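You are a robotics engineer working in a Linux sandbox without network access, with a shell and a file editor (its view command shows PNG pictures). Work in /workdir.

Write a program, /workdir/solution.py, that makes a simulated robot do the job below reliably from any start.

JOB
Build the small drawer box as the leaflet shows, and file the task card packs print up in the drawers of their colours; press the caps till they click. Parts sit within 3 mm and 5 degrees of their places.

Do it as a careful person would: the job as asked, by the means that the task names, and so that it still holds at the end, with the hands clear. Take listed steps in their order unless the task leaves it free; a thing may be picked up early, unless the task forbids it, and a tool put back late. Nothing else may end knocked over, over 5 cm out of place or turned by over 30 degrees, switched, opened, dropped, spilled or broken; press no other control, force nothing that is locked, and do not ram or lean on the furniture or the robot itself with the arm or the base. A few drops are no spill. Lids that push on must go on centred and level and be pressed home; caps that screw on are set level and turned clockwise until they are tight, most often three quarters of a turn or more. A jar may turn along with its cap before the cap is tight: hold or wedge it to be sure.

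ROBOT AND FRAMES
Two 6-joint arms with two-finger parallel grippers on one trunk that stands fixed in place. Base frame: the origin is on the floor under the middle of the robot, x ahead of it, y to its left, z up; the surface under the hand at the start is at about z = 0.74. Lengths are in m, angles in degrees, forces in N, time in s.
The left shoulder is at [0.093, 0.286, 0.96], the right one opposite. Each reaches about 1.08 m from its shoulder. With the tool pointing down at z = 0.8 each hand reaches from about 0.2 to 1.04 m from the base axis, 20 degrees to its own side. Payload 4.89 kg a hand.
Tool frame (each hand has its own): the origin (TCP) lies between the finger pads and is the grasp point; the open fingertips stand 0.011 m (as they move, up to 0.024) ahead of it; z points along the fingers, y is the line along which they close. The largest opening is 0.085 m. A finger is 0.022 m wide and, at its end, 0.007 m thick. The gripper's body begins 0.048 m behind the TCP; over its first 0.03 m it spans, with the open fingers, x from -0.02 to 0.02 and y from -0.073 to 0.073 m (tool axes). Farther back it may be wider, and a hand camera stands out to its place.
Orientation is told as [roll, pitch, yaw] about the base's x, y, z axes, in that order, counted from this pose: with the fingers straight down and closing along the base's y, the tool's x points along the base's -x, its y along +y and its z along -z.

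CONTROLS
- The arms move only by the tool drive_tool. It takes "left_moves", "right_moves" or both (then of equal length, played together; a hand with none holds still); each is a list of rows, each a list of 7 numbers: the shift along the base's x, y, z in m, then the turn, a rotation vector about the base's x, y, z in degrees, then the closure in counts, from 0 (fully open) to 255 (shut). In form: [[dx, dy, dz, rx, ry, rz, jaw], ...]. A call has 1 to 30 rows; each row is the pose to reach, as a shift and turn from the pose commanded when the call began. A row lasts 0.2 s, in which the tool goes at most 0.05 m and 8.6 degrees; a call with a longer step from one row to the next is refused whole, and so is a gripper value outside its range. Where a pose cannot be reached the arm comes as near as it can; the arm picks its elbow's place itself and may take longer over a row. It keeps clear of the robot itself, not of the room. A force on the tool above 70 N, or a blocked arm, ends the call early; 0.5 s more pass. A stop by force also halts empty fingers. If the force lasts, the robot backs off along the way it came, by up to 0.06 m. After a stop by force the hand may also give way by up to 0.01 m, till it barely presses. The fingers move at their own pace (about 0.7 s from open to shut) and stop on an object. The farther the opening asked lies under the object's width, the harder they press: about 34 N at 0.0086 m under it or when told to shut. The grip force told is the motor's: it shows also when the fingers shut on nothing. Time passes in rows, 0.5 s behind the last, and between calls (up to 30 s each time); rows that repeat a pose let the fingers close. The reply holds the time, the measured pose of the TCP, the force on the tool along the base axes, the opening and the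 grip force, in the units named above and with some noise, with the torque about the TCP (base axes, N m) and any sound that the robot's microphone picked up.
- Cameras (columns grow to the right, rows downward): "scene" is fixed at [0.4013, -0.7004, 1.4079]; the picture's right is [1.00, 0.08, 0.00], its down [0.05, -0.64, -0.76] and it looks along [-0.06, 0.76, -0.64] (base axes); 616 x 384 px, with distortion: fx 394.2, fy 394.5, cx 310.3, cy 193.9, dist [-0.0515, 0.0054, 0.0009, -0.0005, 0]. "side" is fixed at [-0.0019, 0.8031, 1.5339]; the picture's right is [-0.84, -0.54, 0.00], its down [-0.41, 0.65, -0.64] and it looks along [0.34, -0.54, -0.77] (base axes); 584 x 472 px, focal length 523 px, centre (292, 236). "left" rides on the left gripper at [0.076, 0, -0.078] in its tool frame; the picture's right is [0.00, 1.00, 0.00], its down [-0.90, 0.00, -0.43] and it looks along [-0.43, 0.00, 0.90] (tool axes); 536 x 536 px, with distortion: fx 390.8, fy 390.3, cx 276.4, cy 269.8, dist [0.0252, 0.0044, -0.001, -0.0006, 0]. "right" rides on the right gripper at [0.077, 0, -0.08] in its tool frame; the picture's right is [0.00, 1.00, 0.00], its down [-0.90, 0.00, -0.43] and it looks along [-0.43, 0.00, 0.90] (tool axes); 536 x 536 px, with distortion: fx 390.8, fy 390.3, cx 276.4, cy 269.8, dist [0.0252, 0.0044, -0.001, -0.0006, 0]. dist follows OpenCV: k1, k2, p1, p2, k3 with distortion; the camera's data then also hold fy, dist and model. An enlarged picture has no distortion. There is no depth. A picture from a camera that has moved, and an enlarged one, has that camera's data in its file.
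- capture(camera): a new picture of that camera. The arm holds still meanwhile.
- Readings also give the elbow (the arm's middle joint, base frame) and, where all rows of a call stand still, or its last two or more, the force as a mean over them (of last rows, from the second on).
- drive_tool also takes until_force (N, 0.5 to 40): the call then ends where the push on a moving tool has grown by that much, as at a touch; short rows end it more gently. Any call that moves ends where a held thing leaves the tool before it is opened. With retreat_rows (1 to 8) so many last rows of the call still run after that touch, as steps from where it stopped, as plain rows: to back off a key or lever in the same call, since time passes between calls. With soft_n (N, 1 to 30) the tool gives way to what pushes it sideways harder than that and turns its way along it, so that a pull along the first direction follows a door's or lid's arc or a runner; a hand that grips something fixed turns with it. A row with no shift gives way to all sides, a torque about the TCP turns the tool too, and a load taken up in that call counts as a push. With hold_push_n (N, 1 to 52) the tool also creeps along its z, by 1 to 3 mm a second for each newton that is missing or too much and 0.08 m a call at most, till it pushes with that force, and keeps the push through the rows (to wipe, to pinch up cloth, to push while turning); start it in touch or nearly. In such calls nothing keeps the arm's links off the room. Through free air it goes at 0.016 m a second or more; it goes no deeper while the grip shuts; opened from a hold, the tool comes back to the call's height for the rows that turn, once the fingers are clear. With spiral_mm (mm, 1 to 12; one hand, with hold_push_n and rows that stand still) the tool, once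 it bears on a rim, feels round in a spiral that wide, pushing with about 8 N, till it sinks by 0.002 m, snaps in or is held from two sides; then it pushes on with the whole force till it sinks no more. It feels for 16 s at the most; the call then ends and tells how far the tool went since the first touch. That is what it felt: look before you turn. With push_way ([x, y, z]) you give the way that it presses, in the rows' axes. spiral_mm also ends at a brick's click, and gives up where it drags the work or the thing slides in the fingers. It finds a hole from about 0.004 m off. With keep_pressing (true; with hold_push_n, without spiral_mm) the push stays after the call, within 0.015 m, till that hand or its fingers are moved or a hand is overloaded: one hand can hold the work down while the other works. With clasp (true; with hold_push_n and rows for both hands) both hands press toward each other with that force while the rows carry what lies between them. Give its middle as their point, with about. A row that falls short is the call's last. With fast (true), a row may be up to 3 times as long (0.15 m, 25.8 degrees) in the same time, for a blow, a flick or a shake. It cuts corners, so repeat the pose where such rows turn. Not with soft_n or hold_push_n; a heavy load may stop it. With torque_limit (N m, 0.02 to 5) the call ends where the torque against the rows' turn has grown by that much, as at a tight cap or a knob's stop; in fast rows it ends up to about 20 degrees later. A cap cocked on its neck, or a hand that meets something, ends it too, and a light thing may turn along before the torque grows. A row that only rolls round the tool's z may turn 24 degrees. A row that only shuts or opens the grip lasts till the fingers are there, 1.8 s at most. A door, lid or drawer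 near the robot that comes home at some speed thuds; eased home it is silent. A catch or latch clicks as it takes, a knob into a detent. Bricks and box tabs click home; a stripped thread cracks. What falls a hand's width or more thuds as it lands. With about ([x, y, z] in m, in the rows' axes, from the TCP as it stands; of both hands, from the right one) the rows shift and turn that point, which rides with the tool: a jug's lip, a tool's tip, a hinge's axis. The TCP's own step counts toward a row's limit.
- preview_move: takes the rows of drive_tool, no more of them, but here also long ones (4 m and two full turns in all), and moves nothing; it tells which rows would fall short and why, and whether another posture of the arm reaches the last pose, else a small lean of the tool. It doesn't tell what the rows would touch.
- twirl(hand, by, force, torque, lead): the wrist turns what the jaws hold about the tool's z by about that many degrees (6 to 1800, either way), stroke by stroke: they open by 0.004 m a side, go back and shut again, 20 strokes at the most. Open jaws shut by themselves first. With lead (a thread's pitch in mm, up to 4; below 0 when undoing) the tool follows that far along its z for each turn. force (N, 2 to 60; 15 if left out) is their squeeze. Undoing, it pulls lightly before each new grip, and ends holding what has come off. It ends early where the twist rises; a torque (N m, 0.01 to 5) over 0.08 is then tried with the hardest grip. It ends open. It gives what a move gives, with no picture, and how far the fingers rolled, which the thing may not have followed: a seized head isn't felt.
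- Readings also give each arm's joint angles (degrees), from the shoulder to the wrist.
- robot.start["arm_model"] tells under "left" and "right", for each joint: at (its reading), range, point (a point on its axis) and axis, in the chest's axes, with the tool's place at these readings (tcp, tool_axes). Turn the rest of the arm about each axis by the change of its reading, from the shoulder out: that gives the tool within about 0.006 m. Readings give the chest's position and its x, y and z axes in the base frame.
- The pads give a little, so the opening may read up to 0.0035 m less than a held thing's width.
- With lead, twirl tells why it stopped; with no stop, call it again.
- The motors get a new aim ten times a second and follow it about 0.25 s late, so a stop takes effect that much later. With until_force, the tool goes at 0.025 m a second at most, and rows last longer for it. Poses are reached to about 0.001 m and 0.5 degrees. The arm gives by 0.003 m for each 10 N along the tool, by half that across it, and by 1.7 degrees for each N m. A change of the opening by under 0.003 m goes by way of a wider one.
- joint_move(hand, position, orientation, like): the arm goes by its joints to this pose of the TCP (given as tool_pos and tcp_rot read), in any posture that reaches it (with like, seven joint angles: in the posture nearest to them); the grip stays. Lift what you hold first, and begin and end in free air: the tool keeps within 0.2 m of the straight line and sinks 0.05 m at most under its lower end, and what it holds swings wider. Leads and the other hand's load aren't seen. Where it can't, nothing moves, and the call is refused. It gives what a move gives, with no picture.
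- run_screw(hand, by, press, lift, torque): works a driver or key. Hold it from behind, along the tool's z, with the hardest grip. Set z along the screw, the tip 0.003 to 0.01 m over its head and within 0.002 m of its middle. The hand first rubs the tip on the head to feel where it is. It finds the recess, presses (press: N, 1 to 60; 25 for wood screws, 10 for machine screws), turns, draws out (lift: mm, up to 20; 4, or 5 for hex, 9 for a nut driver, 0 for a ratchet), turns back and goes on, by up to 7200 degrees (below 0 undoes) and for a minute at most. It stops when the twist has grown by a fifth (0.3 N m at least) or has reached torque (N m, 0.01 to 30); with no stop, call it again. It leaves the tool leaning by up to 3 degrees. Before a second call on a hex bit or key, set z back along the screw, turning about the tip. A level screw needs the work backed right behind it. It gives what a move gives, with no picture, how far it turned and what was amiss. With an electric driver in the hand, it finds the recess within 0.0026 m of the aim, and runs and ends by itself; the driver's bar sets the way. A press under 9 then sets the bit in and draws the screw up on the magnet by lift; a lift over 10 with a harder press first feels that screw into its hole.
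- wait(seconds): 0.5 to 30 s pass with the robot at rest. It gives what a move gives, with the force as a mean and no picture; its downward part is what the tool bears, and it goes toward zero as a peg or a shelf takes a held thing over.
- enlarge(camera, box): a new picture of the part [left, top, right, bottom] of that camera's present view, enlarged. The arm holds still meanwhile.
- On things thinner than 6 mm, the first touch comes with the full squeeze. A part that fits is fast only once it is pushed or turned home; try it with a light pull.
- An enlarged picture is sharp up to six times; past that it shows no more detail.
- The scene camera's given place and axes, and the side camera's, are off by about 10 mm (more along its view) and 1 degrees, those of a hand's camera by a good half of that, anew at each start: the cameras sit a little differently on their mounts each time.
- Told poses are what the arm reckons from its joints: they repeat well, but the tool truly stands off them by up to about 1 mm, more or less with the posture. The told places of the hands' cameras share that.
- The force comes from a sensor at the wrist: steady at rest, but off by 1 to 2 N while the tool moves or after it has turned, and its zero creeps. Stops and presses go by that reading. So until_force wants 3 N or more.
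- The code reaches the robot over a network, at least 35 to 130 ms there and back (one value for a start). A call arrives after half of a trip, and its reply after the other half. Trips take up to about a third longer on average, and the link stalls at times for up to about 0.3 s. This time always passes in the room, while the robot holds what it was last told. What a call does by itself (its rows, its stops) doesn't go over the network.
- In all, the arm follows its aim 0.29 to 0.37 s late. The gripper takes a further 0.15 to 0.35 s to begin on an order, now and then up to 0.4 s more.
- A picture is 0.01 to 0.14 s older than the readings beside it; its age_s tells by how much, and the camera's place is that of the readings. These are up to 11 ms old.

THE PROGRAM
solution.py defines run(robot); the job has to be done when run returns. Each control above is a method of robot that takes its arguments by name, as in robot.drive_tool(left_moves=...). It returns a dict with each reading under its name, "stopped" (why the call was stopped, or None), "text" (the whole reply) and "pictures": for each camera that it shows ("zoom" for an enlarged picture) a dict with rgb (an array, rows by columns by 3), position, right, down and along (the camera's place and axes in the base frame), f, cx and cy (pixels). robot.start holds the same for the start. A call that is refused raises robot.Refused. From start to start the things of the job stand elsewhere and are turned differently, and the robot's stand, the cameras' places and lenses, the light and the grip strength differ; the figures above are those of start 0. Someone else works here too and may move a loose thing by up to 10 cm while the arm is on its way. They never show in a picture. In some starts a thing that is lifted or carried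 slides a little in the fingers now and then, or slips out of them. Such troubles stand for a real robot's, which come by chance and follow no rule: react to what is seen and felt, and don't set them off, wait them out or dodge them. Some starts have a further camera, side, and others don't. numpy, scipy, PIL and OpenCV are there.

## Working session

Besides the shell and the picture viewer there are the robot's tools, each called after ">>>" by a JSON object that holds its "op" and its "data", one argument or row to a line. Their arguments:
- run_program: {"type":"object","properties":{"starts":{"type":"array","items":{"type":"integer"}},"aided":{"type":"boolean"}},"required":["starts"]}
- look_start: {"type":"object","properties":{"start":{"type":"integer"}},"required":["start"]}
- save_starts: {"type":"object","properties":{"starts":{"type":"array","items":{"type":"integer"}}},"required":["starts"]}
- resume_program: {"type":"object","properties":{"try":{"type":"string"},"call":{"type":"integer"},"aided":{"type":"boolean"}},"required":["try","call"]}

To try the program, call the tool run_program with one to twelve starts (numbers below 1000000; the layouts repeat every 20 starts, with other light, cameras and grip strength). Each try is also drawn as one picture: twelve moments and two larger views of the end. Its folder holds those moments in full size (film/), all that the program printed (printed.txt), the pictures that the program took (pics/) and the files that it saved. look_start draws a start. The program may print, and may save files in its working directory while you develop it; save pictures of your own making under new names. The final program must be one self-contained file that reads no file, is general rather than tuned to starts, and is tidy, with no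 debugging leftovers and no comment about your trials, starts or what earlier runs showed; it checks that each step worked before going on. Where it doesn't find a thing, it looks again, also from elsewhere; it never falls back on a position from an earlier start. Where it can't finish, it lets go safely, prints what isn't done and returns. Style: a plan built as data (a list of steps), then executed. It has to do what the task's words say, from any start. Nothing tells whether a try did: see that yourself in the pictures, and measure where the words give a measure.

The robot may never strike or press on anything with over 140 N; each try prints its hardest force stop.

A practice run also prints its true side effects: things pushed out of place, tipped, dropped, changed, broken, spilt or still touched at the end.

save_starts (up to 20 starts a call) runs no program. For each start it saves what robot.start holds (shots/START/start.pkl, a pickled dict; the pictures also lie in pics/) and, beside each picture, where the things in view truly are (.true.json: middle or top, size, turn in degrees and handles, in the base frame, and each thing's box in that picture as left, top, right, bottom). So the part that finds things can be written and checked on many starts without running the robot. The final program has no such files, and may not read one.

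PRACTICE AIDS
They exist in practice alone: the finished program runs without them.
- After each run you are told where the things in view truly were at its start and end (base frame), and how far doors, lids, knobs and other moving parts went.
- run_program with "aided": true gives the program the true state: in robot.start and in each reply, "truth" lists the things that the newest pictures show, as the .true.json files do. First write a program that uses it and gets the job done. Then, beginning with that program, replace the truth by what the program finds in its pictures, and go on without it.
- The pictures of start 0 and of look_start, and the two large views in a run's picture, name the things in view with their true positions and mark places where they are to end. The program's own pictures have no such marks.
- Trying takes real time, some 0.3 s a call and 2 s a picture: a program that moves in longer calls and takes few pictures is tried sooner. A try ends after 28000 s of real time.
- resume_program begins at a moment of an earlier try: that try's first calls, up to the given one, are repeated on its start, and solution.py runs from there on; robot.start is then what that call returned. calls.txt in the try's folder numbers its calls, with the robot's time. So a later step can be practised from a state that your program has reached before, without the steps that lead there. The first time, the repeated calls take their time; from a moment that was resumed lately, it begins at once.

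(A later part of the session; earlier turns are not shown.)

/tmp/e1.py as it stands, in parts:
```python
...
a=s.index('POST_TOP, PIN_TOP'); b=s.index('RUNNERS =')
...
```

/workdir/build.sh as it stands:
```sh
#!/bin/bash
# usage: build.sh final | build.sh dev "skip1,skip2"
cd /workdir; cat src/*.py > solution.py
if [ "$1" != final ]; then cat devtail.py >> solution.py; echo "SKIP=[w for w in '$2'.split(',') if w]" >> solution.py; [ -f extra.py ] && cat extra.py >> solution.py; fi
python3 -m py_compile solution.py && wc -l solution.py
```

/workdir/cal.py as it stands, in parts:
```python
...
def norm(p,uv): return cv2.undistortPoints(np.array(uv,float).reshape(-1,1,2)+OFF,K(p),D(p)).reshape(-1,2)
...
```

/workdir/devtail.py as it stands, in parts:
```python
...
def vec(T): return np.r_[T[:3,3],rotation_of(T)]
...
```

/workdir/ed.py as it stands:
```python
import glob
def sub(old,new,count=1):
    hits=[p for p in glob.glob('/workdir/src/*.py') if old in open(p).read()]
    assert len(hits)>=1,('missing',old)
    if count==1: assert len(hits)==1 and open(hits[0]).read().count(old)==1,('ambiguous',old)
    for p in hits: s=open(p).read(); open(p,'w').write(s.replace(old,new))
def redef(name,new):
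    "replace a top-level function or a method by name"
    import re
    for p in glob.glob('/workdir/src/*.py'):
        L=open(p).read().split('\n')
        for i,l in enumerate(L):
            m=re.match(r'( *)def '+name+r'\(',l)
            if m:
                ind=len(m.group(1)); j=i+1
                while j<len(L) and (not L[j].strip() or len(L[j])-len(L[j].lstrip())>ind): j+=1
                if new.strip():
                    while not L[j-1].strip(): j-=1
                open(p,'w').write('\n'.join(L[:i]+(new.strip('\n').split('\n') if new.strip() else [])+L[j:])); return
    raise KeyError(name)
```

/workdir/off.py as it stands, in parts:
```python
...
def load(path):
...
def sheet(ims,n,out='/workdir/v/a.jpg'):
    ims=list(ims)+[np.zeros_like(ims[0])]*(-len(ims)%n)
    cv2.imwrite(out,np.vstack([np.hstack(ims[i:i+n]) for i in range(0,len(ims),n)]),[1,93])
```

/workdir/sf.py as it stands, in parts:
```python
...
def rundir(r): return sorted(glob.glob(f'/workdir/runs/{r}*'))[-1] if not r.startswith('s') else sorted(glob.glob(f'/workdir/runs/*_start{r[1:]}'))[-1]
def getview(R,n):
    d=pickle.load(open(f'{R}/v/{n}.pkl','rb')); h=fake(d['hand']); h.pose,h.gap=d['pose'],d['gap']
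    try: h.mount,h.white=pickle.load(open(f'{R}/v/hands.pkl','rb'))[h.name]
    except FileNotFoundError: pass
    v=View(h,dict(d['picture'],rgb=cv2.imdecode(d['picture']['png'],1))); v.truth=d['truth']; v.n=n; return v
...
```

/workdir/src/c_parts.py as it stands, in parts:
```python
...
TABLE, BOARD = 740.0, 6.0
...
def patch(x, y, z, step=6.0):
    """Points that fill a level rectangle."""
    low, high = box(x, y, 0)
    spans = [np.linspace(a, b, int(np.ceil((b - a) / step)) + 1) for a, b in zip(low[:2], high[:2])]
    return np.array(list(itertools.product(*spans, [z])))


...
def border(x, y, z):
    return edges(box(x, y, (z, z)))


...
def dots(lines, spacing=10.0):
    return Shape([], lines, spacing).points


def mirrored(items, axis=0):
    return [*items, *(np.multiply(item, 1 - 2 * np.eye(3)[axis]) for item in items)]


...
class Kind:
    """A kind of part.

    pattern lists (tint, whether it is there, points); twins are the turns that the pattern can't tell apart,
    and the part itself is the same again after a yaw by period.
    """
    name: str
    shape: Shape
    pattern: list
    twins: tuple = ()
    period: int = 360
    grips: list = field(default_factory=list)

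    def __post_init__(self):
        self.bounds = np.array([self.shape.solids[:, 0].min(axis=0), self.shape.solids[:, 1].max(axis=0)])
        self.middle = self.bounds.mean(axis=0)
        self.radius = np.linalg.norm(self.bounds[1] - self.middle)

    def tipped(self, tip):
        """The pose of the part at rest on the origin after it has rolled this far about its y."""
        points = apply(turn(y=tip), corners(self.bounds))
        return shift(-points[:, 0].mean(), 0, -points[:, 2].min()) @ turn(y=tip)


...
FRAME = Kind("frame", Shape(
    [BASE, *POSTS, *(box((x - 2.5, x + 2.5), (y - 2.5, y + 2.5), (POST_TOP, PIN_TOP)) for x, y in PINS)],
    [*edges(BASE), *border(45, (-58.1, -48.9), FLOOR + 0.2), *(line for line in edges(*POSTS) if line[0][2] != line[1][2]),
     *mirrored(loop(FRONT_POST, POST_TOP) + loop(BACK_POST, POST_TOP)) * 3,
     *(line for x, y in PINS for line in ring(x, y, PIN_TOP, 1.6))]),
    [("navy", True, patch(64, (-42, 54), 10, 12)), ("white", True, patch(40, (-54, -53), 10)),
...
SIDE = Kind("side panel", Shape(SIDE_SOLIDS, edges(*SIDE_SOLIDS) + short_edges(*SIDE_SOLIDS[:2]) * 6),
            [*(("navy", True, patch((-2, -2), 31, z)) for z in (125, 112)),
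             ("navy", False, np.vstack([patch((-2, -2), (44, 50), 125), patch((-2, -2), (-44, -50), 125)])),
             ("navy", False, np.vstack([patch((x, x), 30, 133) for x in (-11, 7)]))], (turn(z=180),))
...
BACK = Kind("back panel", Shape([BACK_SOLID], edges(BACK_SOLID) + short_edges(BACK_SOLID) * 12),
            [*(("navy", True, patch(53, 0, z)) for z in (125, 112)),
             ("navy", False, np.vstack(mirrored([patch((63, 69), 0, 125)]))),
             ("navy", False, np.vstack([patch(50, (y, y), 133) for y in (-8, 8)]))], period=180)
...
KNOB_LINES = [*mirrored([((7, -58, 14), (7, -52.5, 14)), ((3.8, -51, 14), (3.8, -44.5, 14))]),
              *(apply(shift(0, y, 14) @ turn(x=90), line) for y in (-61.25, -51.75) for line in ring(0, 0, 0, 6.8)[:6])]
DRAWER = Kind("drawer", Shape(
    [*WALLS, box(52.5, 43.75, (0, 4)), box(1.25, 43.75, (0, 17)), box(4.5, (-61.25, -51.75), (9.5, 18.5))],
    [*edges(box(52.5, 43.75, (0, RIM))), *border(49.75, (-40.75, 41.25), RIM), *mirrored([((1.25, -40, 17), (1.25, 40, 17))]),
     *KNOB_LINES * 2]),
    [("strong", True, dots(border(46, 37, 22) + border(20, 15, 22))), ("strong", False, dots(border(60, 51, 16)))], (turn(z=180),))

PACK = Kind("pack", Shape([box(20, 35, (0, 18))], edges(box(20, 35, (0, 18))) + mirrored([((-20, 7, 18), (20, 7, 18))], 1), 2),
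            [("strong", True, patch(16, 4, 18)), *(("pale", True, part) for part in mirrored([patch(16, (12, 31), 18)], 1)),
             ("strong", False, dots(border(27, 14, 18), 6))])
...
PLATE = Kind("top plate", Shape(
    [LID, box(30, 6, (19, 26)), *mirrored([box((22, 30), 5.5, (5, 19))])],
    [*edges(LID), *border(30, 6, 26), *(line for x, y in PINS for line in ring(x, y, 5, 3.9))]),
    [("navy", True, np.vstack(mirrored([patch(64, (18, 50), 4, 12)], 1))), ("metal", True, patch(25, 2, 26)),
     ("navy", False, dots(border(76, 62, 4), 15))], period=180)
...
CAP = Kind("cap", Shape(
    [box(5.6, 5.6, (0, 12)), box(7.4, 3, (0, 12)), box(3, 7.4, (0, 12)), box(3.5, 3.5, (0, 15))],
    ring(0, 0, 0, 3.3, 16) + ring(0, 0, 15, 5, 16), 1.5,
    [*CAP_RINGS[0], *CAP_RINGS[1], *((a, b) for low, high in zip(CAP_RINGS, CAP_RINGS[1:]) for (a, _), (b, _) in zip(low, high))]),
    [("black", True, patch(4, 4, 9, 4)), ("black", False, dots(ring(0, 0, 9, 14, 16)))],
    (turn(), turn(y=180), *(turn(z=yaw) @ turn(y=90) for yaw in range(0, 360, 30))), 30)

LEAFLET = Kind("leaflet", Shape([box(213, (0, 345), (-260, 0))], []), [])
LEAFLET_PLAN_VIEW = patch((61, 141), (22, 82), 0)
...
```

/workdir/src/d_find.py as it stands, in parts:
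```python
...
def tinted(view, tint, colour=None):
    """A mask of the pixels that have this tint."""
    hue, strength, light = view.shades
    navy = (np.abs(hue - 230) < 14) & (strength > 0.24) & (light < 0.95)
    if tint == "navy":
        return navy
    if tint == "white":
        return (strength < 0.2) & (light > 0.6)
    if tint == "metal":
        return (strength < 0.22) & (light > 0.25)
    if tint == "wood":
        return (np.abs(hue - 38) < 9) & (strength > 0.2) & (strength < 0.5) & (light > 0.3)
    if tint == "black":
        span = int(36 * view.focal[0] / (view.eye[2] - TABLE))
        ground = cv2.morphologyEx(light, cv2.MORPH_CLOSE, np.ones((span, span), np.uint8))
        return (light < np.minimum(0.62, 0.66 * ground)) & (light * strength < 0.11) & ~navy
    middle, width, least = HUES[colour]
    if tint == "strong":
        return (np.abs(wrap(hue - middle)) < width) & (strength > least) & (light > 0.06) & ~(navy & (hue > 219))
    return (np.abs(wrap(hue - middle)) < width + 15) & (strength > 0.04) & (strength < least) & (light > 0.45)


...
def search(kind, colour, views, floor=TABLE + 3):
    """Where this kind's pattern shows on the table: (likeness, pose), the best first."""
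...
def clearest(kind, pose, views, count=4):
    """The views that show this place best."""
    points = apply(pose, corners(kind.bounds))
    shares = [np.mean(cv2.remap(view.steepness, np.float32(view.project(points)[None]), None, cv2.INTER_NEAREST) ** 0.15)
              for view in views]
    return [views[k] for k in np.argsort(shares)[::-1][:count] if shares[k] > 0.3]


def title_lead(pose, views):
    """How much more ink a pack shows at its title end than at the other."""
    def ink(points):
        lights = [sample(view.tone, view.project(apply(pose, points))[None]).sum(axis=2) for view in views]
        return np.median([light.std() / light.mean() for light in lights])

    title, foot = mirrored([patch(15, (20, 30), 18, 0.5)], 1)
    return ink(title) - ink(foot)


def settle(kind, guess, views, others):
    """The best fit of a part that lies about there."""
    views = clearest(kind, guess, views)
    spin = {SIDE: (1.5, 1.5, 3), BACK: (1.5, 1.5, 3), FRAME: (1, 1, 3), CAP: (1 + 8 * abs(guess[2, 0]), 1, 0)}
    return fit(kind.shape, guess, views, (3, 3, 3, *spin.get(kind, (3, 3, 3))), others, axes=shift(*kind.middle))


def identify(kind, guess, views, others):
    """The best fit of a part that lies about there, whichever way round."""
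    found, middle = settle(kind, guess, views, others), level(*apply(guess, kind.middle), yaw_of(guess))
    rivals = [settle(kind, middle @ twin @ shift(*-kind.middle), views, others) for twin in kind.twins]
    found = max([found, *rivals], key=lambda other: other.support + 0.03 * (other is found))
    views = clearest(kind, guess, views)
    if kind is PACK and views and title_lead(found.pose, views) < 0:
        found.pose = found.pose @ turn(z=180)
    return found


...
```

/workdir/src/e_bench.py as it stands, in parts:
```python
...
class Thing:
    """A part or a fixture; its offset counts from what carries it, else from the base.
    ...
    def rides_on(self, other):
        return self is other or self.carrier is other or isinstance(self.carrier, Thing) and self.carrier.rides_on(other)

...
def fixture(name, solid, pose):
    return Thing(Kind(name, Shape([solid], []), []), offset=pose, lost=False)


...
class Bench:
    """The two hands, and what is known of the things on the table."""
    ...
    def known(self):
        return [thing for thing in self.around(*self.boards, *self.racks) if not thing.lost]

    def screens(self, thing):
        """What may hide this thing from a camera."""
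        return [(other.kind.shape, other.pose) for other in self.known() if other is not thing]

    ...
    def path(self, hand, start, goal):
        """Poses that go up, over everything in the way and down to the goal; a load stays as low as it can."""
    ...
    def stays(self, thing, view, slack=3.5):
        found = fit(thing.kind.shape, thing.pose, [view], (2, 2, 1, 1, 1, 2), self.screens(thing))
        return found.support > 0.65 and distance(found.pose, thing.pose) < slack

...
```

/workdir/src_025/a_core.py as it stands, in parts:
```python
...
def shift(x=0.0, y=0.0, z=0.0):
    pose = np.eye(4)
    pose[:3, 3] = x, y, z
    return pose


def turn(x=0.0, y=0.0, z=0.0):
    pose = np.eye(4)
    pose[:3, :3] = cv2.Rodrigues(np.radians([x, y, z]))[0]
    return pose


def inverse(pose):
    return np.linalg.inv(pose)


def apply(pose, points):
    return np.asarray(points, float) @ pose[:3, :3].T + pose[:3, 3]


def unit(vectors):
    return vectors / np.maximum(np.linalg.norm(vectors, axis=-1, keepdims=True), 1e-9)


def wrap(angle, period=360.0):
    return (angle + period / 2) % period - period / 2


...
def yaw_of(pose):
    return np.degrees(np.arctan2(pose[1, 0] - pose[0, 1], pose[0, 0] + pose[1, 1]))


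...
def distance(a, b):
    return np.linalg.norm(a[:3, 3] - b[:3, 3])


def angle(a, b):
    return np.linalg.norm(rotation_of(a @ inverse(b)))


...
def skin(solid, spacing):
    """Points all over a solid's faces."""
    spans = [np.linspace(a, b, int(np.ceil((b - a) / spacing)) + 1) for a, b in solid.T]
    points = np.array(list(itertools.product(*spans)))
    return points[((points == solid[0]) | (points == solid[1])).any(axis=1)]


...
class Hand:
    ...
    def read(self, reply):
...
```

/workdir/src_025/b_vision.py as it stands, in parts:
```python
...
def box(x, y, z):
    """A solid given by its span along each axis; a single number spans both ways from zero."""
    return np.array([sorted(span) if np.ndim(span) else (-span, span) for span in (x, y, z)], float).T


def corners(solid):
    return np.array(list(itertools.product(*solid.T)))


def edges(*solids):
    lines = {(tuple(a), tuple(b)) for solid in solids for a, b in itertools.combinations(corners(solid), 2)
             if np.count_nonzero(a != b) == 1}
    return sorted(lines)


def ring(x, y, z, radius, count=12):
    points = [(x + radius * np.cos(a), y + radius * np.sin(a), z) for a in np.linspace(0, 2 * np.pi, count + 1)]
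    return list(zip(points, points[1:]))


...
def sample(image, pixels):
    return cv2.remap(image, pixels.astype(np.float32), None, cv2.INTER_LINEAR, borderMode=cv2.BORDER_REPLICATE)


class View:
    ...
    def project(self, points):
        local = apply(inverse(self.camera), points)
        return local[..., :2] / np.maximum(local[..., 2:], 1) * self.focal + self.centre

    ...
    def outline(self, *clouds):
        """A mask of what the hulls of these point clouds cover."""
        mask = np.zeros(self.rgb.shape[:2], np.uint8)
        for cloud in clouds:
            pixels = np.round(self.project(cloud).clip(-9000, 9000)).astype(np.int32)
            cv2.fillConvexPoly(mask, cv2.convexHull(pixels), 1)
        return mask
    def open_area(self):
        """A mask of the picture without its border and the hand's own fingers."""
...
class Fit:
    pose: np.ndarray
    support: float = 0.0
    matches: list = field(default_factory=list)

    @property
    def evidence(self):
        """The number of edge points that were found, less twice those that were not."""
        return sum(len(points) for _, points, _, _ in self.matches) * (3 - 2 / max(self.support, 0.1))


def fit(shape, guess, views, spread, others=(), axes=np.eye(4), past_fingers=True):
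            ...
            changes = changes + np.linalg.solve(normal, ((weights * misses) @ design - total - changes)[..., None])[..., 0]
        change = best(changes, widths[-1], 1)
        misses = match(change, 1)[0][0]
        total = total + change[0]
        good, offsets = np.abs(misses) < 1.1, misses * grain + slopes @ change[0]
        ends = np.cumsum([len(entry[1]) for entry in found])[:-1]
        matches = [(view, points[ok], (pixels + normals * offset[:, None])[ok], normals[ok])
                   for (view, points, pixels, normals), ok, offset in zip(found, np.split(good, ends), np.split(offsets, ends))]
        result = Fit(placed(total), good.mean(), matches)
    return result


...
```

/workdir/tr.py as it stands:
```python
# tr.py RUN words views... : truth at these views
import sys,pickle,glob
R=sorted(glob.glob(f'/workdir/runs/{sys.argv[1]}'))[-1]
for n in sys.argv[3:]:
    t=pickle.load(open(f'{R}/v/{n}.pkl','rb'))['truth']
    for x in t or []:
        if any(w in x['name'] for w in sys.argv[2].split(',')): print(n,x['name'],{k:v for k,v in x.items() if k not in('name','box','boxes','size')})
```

View /workdir/v/a.jpg

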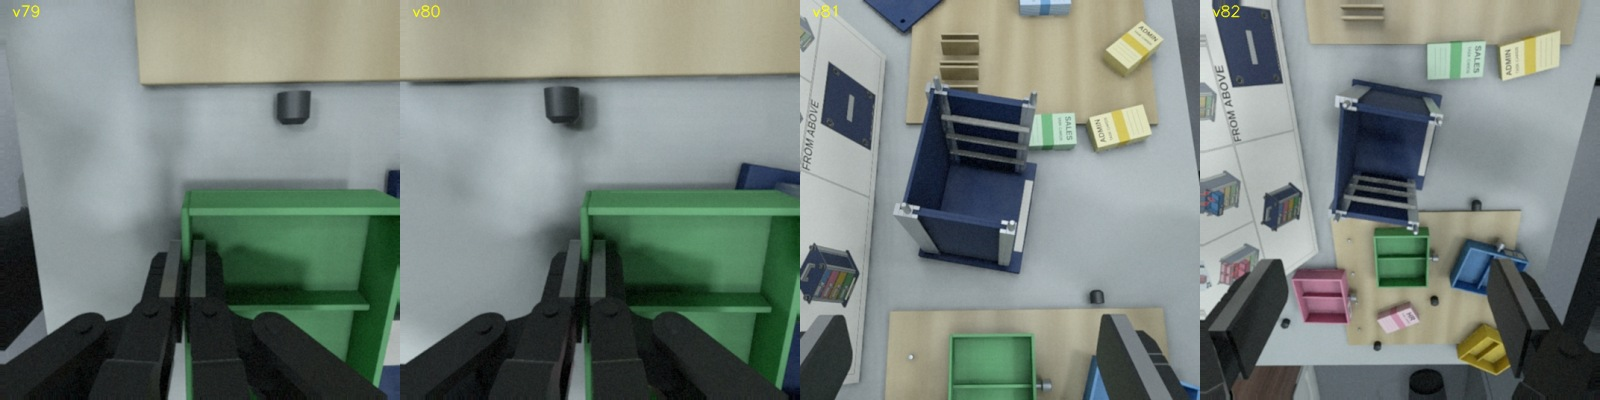

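```bash
cd /workdir; python3 tr.py 026_start4 "side" 46 47 48 | cut -c1-200; python3 tr.py 026_start7 "blue task" 26 | cut -c1-200; S=400 python3 sf.py 026_start4 203 v48 v49 v50; cp v/a.jpg v/b.jpg; S=400 python3 sf.py 026_start7 v25 v26 v27 v28; python3 -c "
import cv2,numpy as np
cv2.imwrite('v/a.jpg',np.vstack([cv2.imread('v/b.jpg'),cv2.imread('v/a.jpg')]))"; grep -h "measure " runs/02[1-6]*/log.txt | python3 -c "
import sys,re,numpy as np
n=0
for l in sys.stdin:
    d=np.array(re.search(r'd=\[(.*?)\]',l).group(1).split(),float); n+=1
    if np.linalg.norm(d[:3])>2.6 or np.linalg.norm(d[3:])>2: print(l.split()[2],l.split()[4],d)
print(n)"
```

```text
46 side panel {'centre': [0.485, 0.026, 0.81], 'yaw': -90.0, 'tilt': 0, 'foot_top_z': [0.746, 0.875]}
46 side panel {'centre': [0.44, 0.157, 0.816], 'yaw': 90.0, 'tilt': 0, 'foot_top_z': [0.752, 0.881]}
47 side panel {'centre': [0.438, 0.28, 0.96], 'yaw': -90.0, 'tilt': 9, 'foot_top_z': [0.896, 1.025]}
47 side panel {'centre': [0.44, 0.157, 0.816], 'yaw': 90.0, 'tilt': 0, 'foot_top_z': [0.752, 0.881]}
48 side panel {'centre': [0.485, 0.038, 0.798], 'yaw': -90.0, 'tilt': 42, 'foot_top_z': [0.746, 0.85]}
48 side panel {'centre': [0.44, 0.157, 0.816], 'yaw': 90.0, 'tilt': 0, 'foot_top_z': [0.752, 0.881]}
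26 blue task card pack {'centre': [0.289, -0.033, 0.773], 'yaw': -175.0, 'tilt': 0, 'foot_top_z': [0.764, 0.782]}
26 blue task card pack {'centre': [0.389, -0.231, 0.755], 'yaw': -77.0, 'tilt': 0, 'foot_top_z': [0.746, 0.764]}
plate s=0.85 [-9.5 -0.5  0.7 -0.1  9.6  0. ]
cap s=0.67 [ 1.5 -0.1 -1.3 -0.2 -4.3  0. ]
frame s=0.85 [-1.4 -2.6 -2.4 -1.1  0.6 -0.1]
frame s=0.85 [ -1.4 -14.6  -2.5  -1.1   0.6  -0.1]
frame s=0.85 [-1.4 -8.6 -2.4 -1.1  0.6 -0.1]
frame s=0.86 [-1.4 18.1  6.1  8.9  0.6 -0.1]
pack s=0.99 [ 0.9 -0.  -4.5 -0.1 -1.3  0.1]
drawer s=0.92 [ 0.   0.1 -3.4  0.2 -0.4 -0.2]
pack s=0.98 [ 0.   0.2 -3.2 -0.  -0.   0.1]
frame s=0.81 [ -1.5 -19.4  -6.4  -9.5   0.6   0.2]
side s=0.96 [ 0.3  0.5 -4.1 -0.1  0.   0.7]
pack s=0.98 [ 0.2 -0.1  1.8 -0.3  3.5 -0. ]
frame s=0.78 [-1.6 -9.  -4.4 -4.6  0.7 -0.2]
drawer s=0.94 [-0.  -3.5 -8.5 -9.9  0.2 -0. ]
drawer s=0.93 [  0.1  -3.1  -9.1 -10.2  -0.1  -0.1]
drawer s=0.39 [-0.1  0.7 -9.  -6.1  0.2  0.1]
drawer s=0.92 [ 0.  -3.  -6.6 -9.4 -0.2  0. ]
drawer s=0.49 [ 0.1  0.6 -8.4 -5.9 -0.5  0. ]
drawer s=0.92 [ 0.1 -3.5 -6.6 -9.5 -0.2 -0. ]
drawer s=0.92 [ 0.2 -3.1 -8.3 -9.5 -0.1 -0.2]
frame s=0.90 [-1.4 -3.  -3.1 -1.6  0.6 -0.2]
pack s=0.99 [ 0.2 -0.7 -1.  -3.7 -0.3 -0.1]
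frame s=0.71 [-1.6  8.5 -3.7  4.3  0.7 -0.1]
cap s=0.87 [-1.3 -2.3  0.9 -6.4  3.7  0. ]
cap s=0.89 [-0.5 -0.9  6.8 -7.4  4.3  0. ]
cap s=0.89 [ 2.7  4.6  0.5  0.6 -0.4  0. ]
frame s=0.78 [-1.4 -8.6 -3.8 -4.1  0.6  0. ]
frame s=0.77 [ -1.6 -17.6  -6.2  -8.6   0.6   0.2]
side s=0.90 [ 0.4  1.  -3.1  0.5 -0.   0.8]
frame s=0.74 [-1.4 -4.1 -2.5 -2.2  0.7 -0.2]
cap s=0.89 [-6.1  0.   7.3  0.1  9.6 -0.1]
cap s=0.89 [-2.1 -0.   1.   0.   8.4 -0. ]
cap s=0.87 [ 1.1  0.1  5.5 -0.   1.5 -0.1]
frame s=0.78 [ -1.6 -10.4  -4.5  -5.2   0.7  -0. ]
drawer s=0.98 [ 0.  -0.3 -3.9 -1.8 -0.2  0. ]
frame s=0.88 [-1.3 -3.7 -2.1 -1.9  0.6 -0.1]
side s=0.37 [-2.7  5.5  0.2  3.2  1.5 -0.4]
150
```

View /workdir/v/a.jpg

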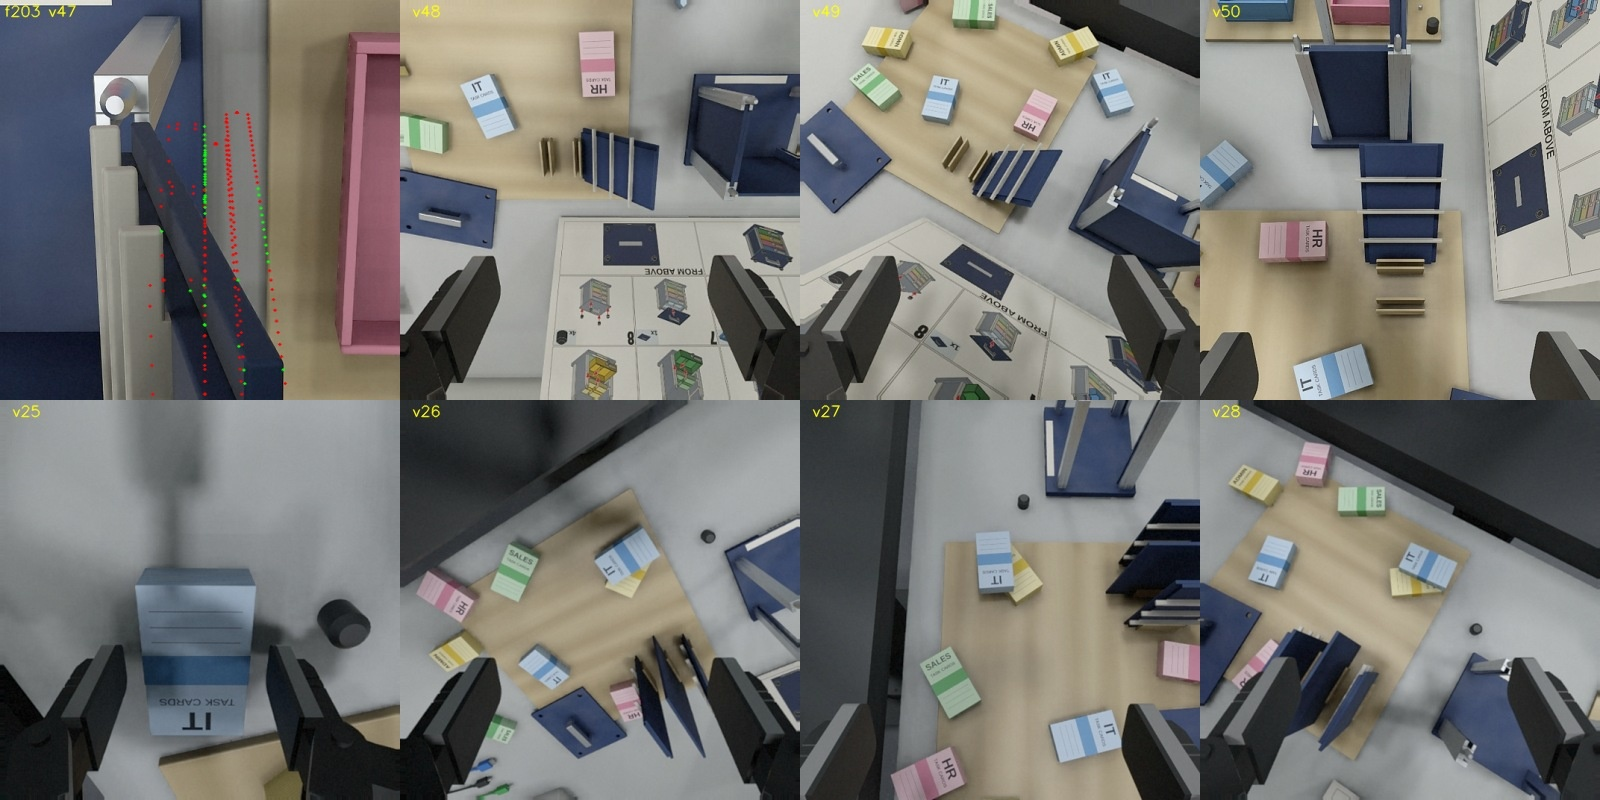

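```bash
cd /workdir; cat > /tmp/e.py <<'E'
import sys; sys.path.insert(0,'/workdir')
from ed import *
# ---- fit bookkeeping
sub('''    matches: list = field(default_factory=list)
''','''    count: int = 0
    matches: list = field(default_factory=list)
''')
sub('return sum(len(points) for _, points, _, _ in self.matches) * (3 - 2 / max(self.support, 0.1))','return self.count * (3 * self.support - 2)')
sub('Fit(placed(total), good.mean(), matches)','Fit(placed(total), good.mean(), len(good), matches)')
sub('return found.support > 0.65 and distance(found.pose, thing.pose) < slack','return found.evidence > -20 and distance(found.pose, thing.pose) < slack')
# ---- kinds
sub('''    and the part itself is the same again after a yaw by period.
''','''    and the part itself is the same again after a yaw by period. marks lists (tint, points) all round the part.
''')
sub('''    grips: list = field(default_factory=list)
''','''    marks: list = field(default_factory=list)
    grips: list = field(default_factory=list)
''')
sub('edges(box(20, 35, (0, 18))) + mirrored([((-20, 7, 18), (20, 7, 18))], 1), 2),','edges(box(20, 35, (0, 18)), *mirrored([box(20, (7, 7), (0, 18))], 1)), 2),')
sub('for y in (-61.25, -51.75) for line in ring(0, 0, 0, 6.8)[:6])]','for y, radius in ((-61.25, 5.6), (-51.75, 6.8))\n                for line in ring(0, 0, 0, radius)[:6])]')
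sub('''LEAFLET = Kind(''','''FRAME.marks = [("navy", dots(border(68, 58, 10), 8))]
SIDE.marks = [("navy", skin(box((-2, -2), 35, (2, 127)), 16))]
BACK.marks = [("navy", skin(box(56, 0, (2, 127)), 18))]
DRAWER.marks = [("strong", dots(edges(box(51, 42, (1, 27))), 13))]
PACK.marks = [("strong", dots(edges(box(19, 6, (1, 17))), 8)), ("faint", dots(edges(box(19, 34, (1, 17))), 11))]
PLATE.marks = [("navy", dots(border(68, 54, 3) + border(45, 30, 3), 13))]
CAP.marks = [("black", dots(ring(0, 0, 2, 6) + ring(0, 0, 12, 6)))]

LEAFLET = Kind(''')
sub('''    return (np.abs(wrap(hue - middle)) < width + 15) & (strength > 0.04) & (strength < least) & (light > 0.45)
''','''    faint = (np.abs(wrap(hue - middle)) < width + 15) & (strength > 0.04)
    if tint == "faint":
        return faint & (light > 0.15) & ~navy & ((np.abs(hue - 31) > 11) | (strength > 0.53))
    return faint & (strength < least) & (light > 0.45)
''')
redef('sweep','''
def locate(kind, colour, views, alike, last):
    """Poses near the last known one in which a fallen part would cover its colours in all views, the best first.

    alike are point clouds of known things that account for these colours too.
    """
    def stains(view, tint):
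        mask = tinted(view, tint, colour) * (1 - 0.45 * view.outline(*alike))
        return cv2.GaussianBlur(np.float32(np.where(view.open_area(), mask, 0.3)), (0, 0), 2)

    def placed(points, middles, spins):
        return (points - centre) @ spins.as_matrix().transpose(0, 2, 1) + middles[:, None]

    def cover(tint, points):
        return np.mean([sample(image, view.project(points)) for view, image in zip(views, images[tint])], axis=0) ** 2

    def likeness(*poses):
        height = placed(kind.marks[-1][1], *poses)[..., 2].min(axis=1) - TABLE
        shares = [cover(tint, placed(points, *poses)).mean(axis=1) for tint, points in kind.marks]
        return np.mean(shares, axis=0) - np.maximum(-0.02 * height, 0.0005 * height)

    chance, images = np.random.default_rng(0), {tint: [stains(view, tint) for view in views] for tint, _ in kind.marks}
    centre = kind.marks[0][1].mean(axis=0)
    if kind is FRAME:
        sway = np.array([1, 1, 0, 0, 0, 1])
        middles = apply(last, centre) + chance.uniform(-110, 110, (6000, 3)) * sway[:3]
        spins = Rotation.from_euler("z", yaw_of(last) + chance.uniform(-40, 40, (6000, 1)), degrees=True)
    else:
        sway = np.ones(6)
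        seeds = chance.uniform([-170, -170, 0], [170, 170, 175], (300, 300, 3)) + [*last[:2, 3], TABLE]
        seeds = seeds.reshape(-1, 3)[np.argsort(-cover(kind.marks[0][0], seeds).ravel())[:int(10 * kind.radius)]]
        middles = chance.choice(seeds, 6000) + chance.normal(size=(6000, 3)) * kind.radius / 8
        spins = Rotation.from_quat(chance.normal(size=(6000, 4)))
    best = np.argsort(-likeness(middles, spins))[:40]
    for size in np.geomspace(0.3, 0.015, 20):
        changes = size * sway * chance.normal(size=(40 * 40, 6))
        changes[::40] = 0
        parents = np.repeat(best, 40)
        middles, spins = middles[parents] + changes[:, :3] * kind.radius / 2, Rotation.from_rotvec(changes[:, 3:]) * spins[parents]
        scores = likeness(middles, spins)
        best = scores.reshape(40, 40).argmax(axis=1) + 40 * np.arange(40)
    poses, clouds = [], []
    for index in best[np.argsort(-scores[best])]:
        pose = shift(*middles[index]) @ turn(*spins[index].as_rotvec(degrees=True)) @ shift(*-centre)
        cloud = apply(pose, kind.marks[-1][1])
        if all(np.linalg.norm(cloud[:, None] - other, axis=2).min(axis=1).max() > 13 for other in clouds):
            poses.append(pose)
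            clouds.append(cloud)
    return poses[:5]


def lookalikes(kind, pose):
    """The poses in which the part would fill about the same room as in this one."""
    points = kind.marks[-1][1]
    centre, size = shift(*points.mean(axis=0)), np.ptp(points, axis=0)
    if kind is FRAME:
        return [pose]
    if kind is CAP:
        return [shift(*(pose @ centre)[:3, 3]) @ twin @ inverse(centre) for twin in kind.twins]
    flips = [turn(*spin) for spin in Rotation.create_group("O").as_rotvec(degrees=True)]
    return [pose @ centre @ flip @ inverse(centre) for flip in flips if np.abs(np.abs(apply(flip, size)) - size).max() < 20]
''')
redef('title_lead','''
def title_ink(pose, views):
    """How much ink a pack in this pose shows where its title would be; a middling amount if no view faces that."""
    points = apply(pose, patch(15, (20, 30), 18, 0.5))
    lights = [sample(view.tone, view.project(points)[None]).sum(axis=2) for view in views
              if unit(view.eye - points[0]) @ pose[:3, 2] > 0.25]
    return np.median([light.std() / light.mean() for light in lights] or [0.07])
''')
sub('''    if kind is PACK and views and title_lead(found.pose, views) < 0:
        found.pose = found.pose @ turn(z=180)
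''','''    if kind is PACK:
        found.pose = max(lookalikes(kind, found.pose), key=lambda pose: title_ink(pose, views) - angle(pose, guess) / 1e5)
''')
E
python3 /tmp/e.py; cat off.py | head -30; cat > t7.py <<'E'
exec(open('/workdir/sf.py').read().split("if __name__")[0])
def state(R,call):
    d=pickle.load(open(f'{R}/v/{call}.state','rb'))
    b=Bench(types.SimpleNamespace(start=pickle.load(open('shots/0/start.pkl','rb'))))
    for t,(o,c,l) in zip(b.parts,d['parts']): t.offset,t.carrier,t.lost=o,None if c is None else b.parts[c],l
    b.leaflet=Thing(LEAFLET,offset=d['leaflet'],lost=False); b.boards=[fixture(*x) for x in d['boards']]; b.site,b.area=d['site'],d['area']; b.racks=[fixture(*x) for x in d['racks']]
    for t,x in zip(b.parts,d['bound']): t.bound=x and (b.parts[x[0]],x[1])
    return b
def test(b,t,views,true=None):
    t0=time.time(); t.lost=True
    alike=[apply(o.pose,corners(s)) for o in b.known() if not o.rides_on(t) and o.colour in (t.colour,None) and (o.colour==t.colour or o is b.leaflet) for s in o.kind.shape.solids]
    P=locate(t.kind,t.colour,views,alike,t.pose); t1=time.time(); out=[]
    for p in P[:3]:
        f=max((settle(t.kind,q,views,b.screens(t)) for q in lookalikes(t.kind,p)),key=lambda f:f.evidence); out.append((f,p))
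    f,p=max(out,key=lambda o:o[0].evidence); c=t.kind.marks[0][1].mean(0)
    ink=[round(float(title_ink(q,views)),2) for q in lookalikes(PACK,f.pose)] if t.kind is PACK else ''
    print(f'{t.name:14}',' '.join(f'{o[0].support:.2f}' for o in out),'coarse err',np.round(apply(p,c)-apply(f.pose,c)),round(min(angle(q,f.pose) for q in lookalikes(t.kind,p))),'| off',np.round(apply(f.pose,c)-apply(t.pose,c)),round(angle(f.pose,t.pose)),f'{t1-t0:.1f}s {time.time()-t1:.1f}s',ink,flush=True); t.lost=False
    return f
if __name__=='__main__':
    R=rundir('026_start7'); b=state(R,105); test(b,next(t for t in b.parts if t.lost),[getview(R,n) for n in (26,27,28)])
    R=rundir('026_start4'); b=state(R,213); test(b,next(t for t in b.parts if t.lost),[getview(R,n) for n in (48,49,50)])
    R=rundir('026_start13'); b=state(R,355); test(b,b.frame,[getview(R,n) for n in (81,82,83)])
    R=rundir('026_start'+sys.argv[1]); c=min(int(p.split('/')[-1][:-6]) for p in glob.glob(R+'/v/*.state')); b=state(R,c); V=[getview(R,n) for n in range(13)]
    for t in b.parts: test(b,t,clearest(t.kind,t.pose,V))
E
./build.sh final; python3 t7.py 13
```

```text
import glob, pickle, types, time, sys
for f in sorted(glob.glob('/workdir/src/*.py')): exec(compile(open(f).read(),f,'exec'))
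np.set_printoptions(precision=2,suppress=True,linewidth=170)
def fake(name):
    h=Hand.__new__(Hand); h.name=name; h.side=1 if name=='left' else -1; h.base=np.array([60.,420*h.side]); h.mount=CAMERA_MOUNT; h.zoom=1.; h.white=np.ones(3); h.gap=85.3; h.pose=np.eye(4); return h
def load(path):
    H={n:fake(n) for n in ('left','right')}; V=[]
    for d in pickle.load(open(path,'rb')):
        if 'tp' in d:
            h=H[d['arm']]; h.pose=shift(*d['tp']*1000); h.pose[:3,:3]=d['tR']; v=View(h,d)
        else:
            h=H[d['hand']]; h.pose=d['pose']; h.gap=d['gap']; v=View(h,d['picture'])
            if 'mount' in d: h.mount,h.white=d['mount'],d['white']
        v.truth=d.get('truth'); v.d=d; V.append(v)
    return H,V
def vec(T): return np.r_[T[:3,3],rotation_of(T)]
def draw(view,items,scale=1,crop=None,gamma=0.8):
    im=(255*(view.rgb/255)**gamma).astype('u1')[:,:,::-1]; o=np.zeros(2)
    if crop:
        c=view.project(apply(items[0][1],items[0][0].points.mean(0))); o=np.clip(c-crop/2,0,536-crop).astype(int); im=im[o[1]:o[1]+crop,o[0]:o[0]+crop]
    im=cv2.resize(im,None,fx=scale,fy=scale,interpolation=cv2.INTER_CUBIC)
    for sh,T in items:
        for p in edge_samples(sh,T,view,(),True)[1]:
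            cv2.circle(im,tuple(int(round(x*16)) for x in (p-o+.5)*scale-.5),12,(0,0,255),-1,16,4)
    return im
def sheet(ims,n,out='/workdir/v/a.jpg'):
    ims=list(ims)+[np.zeros_like(ims[0])]*(-len(ims)%n)
    cv2.imwrite(out,np.vstack([np.hstack(ims[i:i+n]) for i in range(0,len(ims),n)]),[1,93])
1781 solution.py
blue pack      0.61 0.47 coarse err [-3. -1.  1.] 15 | off [ -4.  31. -28.] 175 0.7s 1.7s [0.2, 0.06, 0.07, 0.07]
side panel     0.35 0.35 0.82 coarse err [-0.  2.  2.] 2 | off [ -1.  13. -31.] 180 0.6s 6.3s 
frame          0.19 0.19 0.26 coarse err [ 2.  2. -1.] 3 | off [ 55. -13.   1.] 31 0.6s 3.6s 
top plate      0.49 0.96 0.49 coarse err [ 1.  0. -3.] 1 | off [0. 0. 0.] 0 0.9s 5.3s 
frame          0.27 0.78 0.22 coarse err [-6.  4.  0.] 6 | off [ 0.  0. -0.] 0 0.8s 4.8s 
back panel     0.60 0.48 0.49 coarse err [ 4.  5. -6.] 7 | off [4. 1. 4.] 179 0.8s 8.5s 
side panel     0.46 0.41 0.42 coarse err [ 1.  5. -2.] 1 | off [ 6. -1. 14.] 180 0.7s 8.1s 
side panel     0.36 0.38 0.42 coarse err [-3. -1.  4.] 3 | off [12. 11. 18.] 30 0.8s 6.6s 
green drawer   0.35 0.30 0.47 coarse err [ 7. -3. -6.] 6 | off [-16.   6.  39.] 71 0.8s 8.2s 
yellow drawer  0.60 0.41 0.34 coarse err [-10.  -2.  -4.] 2 | off [28.  6. 43.] 172 0.5s 2.8s 
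pink drawer    0.52 0.45 0.31 coarse err [-0. -6. -2.] 7 | off [ 3. -0. 36.] 180 0.9s 10.1s 
blue drawer    0.29 0.27 0.34 coarse err [-0.  6. -2.] 6 | off [ -0. -14.  38.] 124 0.8s 8.4s 
green pack     0.59 0.60 0.71 coarse err [ 1.  1. -2.] 2 | off [-1. -2.  5.] 179 0.8s 3.8s [0.18, 0.09, 0.07, 0.07]
green pack     0.91 0.46 coarse err [-1. -1. -3.] 9 | off [-0.  0. -0.] 0 0.7s 1.5s [0.07, 0.07, 0.02, 0.17]
yellow pack    0.78 0.62 0.47 coarse err [-2.  0.  1.] 14 | off [0. 0. 1.] 180 0.8s 4.1s [0.17, 0.02, 0.07, 0.07]
yellow pack    0.68 0.65 0.45 coarse err [-0. -4. -4.] 5 | off [-1.  1.  6.] 179 0.9s 3.3s [0.07, 0.07, 0.19, 0.02]
pink pack      0.50 0.53 0.79 coarse err [ 1. -0.  1.] 12 | off [0. 1. 4.] 180 0.8s 3.9s [0.2, 0.02, 0.07, 0.07]
pink pack      0.44 0.36 0.40 coarse err [-1. -6. -1.] 8 | off [-0.  5.  8.] 177 0.9s 3.4s [0.2, 0.16, 0.07, 0.07]
blue pack      0.36 0.39 0.44 coarse err [ -7. -14.   1.] 7 | off [11. 13. 19.] 116 0.8s 3.9s [0.07, 0.07, 0.15, 0.22]
blue pack      0.91 0.55 0.52 coarse err [-1.  1.  2.] 5 | off [-0. -0. -0.] 180 0.8s 4.1s [0.02, 0.16, 0.07, 0.07]
cap            0.91 coarse err [ 0.  0. -2.] 0 | off [ 0. -0.  0.] 6 0.3s 2.5s 
cap            0.91 coarse err [ 0.  1. -3.] 0 | off [-0. -0. -0.] 14 0.3s 1.9s 
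cap            0.85 coarse err [-0. -1.  1.] 1 | off [ 0.  0. -0.] 128 0.4s 2.7s 
cap            0.86 coarse err [ 1.  1. -0.] 2 | off [ 0.  1. -1.] 1 0.4s 2.1s 
```

```bash
cd /workdir; cat > t8.py <<'E'
exec(open('/workdir/t7.py').read().split("if __name__==")[0])
R=rundir('026_start13'); c=min(int(p.split('/')[-1][:-6]) for p in glob.glob(R+'/v/*.state')); b=state(R,c); V=[getview(R,n) for n in range(13)]
ims=[]
for t in (b.drawers['pink'],b.packs['pink'][1],b.packs['blue'][0]):
    views=clearest(t.kind,t.pose,V); t.lost=True
    alike=[apply(o.pose,corners(s)) for o in b.known() if (o.colour==t.colour or o is b.leaflet) for s in o.kind.shape.solids]
    P=locate(t.kind,t.colour,views,alike,t.pose); t.lost=False; print([vec(inverse(t.pose)@p).round() for p in P])
    for v in views:
        m=tinted(v,t.kind.marks[-1][0],t.colour)*(1-.45*v.outline(*alike)); im=np.uint8(v.rgb[:,:,::-1]*.6+100*m[...,None]).copy()
        for p in v.project(apply(P[0],t.kind.marks[-1][1])): cv2.circle(im,tuple(int(x) for x in p),1,(0,0,255),-1)
        ims.append(cv2.resize(im,(400,400)))
sheet(ims,4)
E
python3 t8.py
```

```text
[array([ -6., -10.,  56., -94., -99., -45.]), array([  -1.,  -11.,   57., -102.,  -90.,  -51.]), array([ -8.,   2.,  49., -84., -65., -79.]), array([ -7.,  34.,  48.,  60., -65.,  75.]), array([ -9.,  22.,  46.,  65., -51.,  86.])]
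[array([  8.,   3.,  17.,  13., -95.,   5.]), array([-10.,   2.,  18., 132., -16., 116.]), array([  8., -14.,  29., -61., -68.,  68.]), array([  7., -12.,  31., -68., -90.,  73.])]
[array([ -9.,   1.,  16., 120., -16., 122.]), array([  -9.,   -3.,   16., -124.,  -12., -114.]), array([ 11.,   5.,  29., -68., -68.,  72.])]
```

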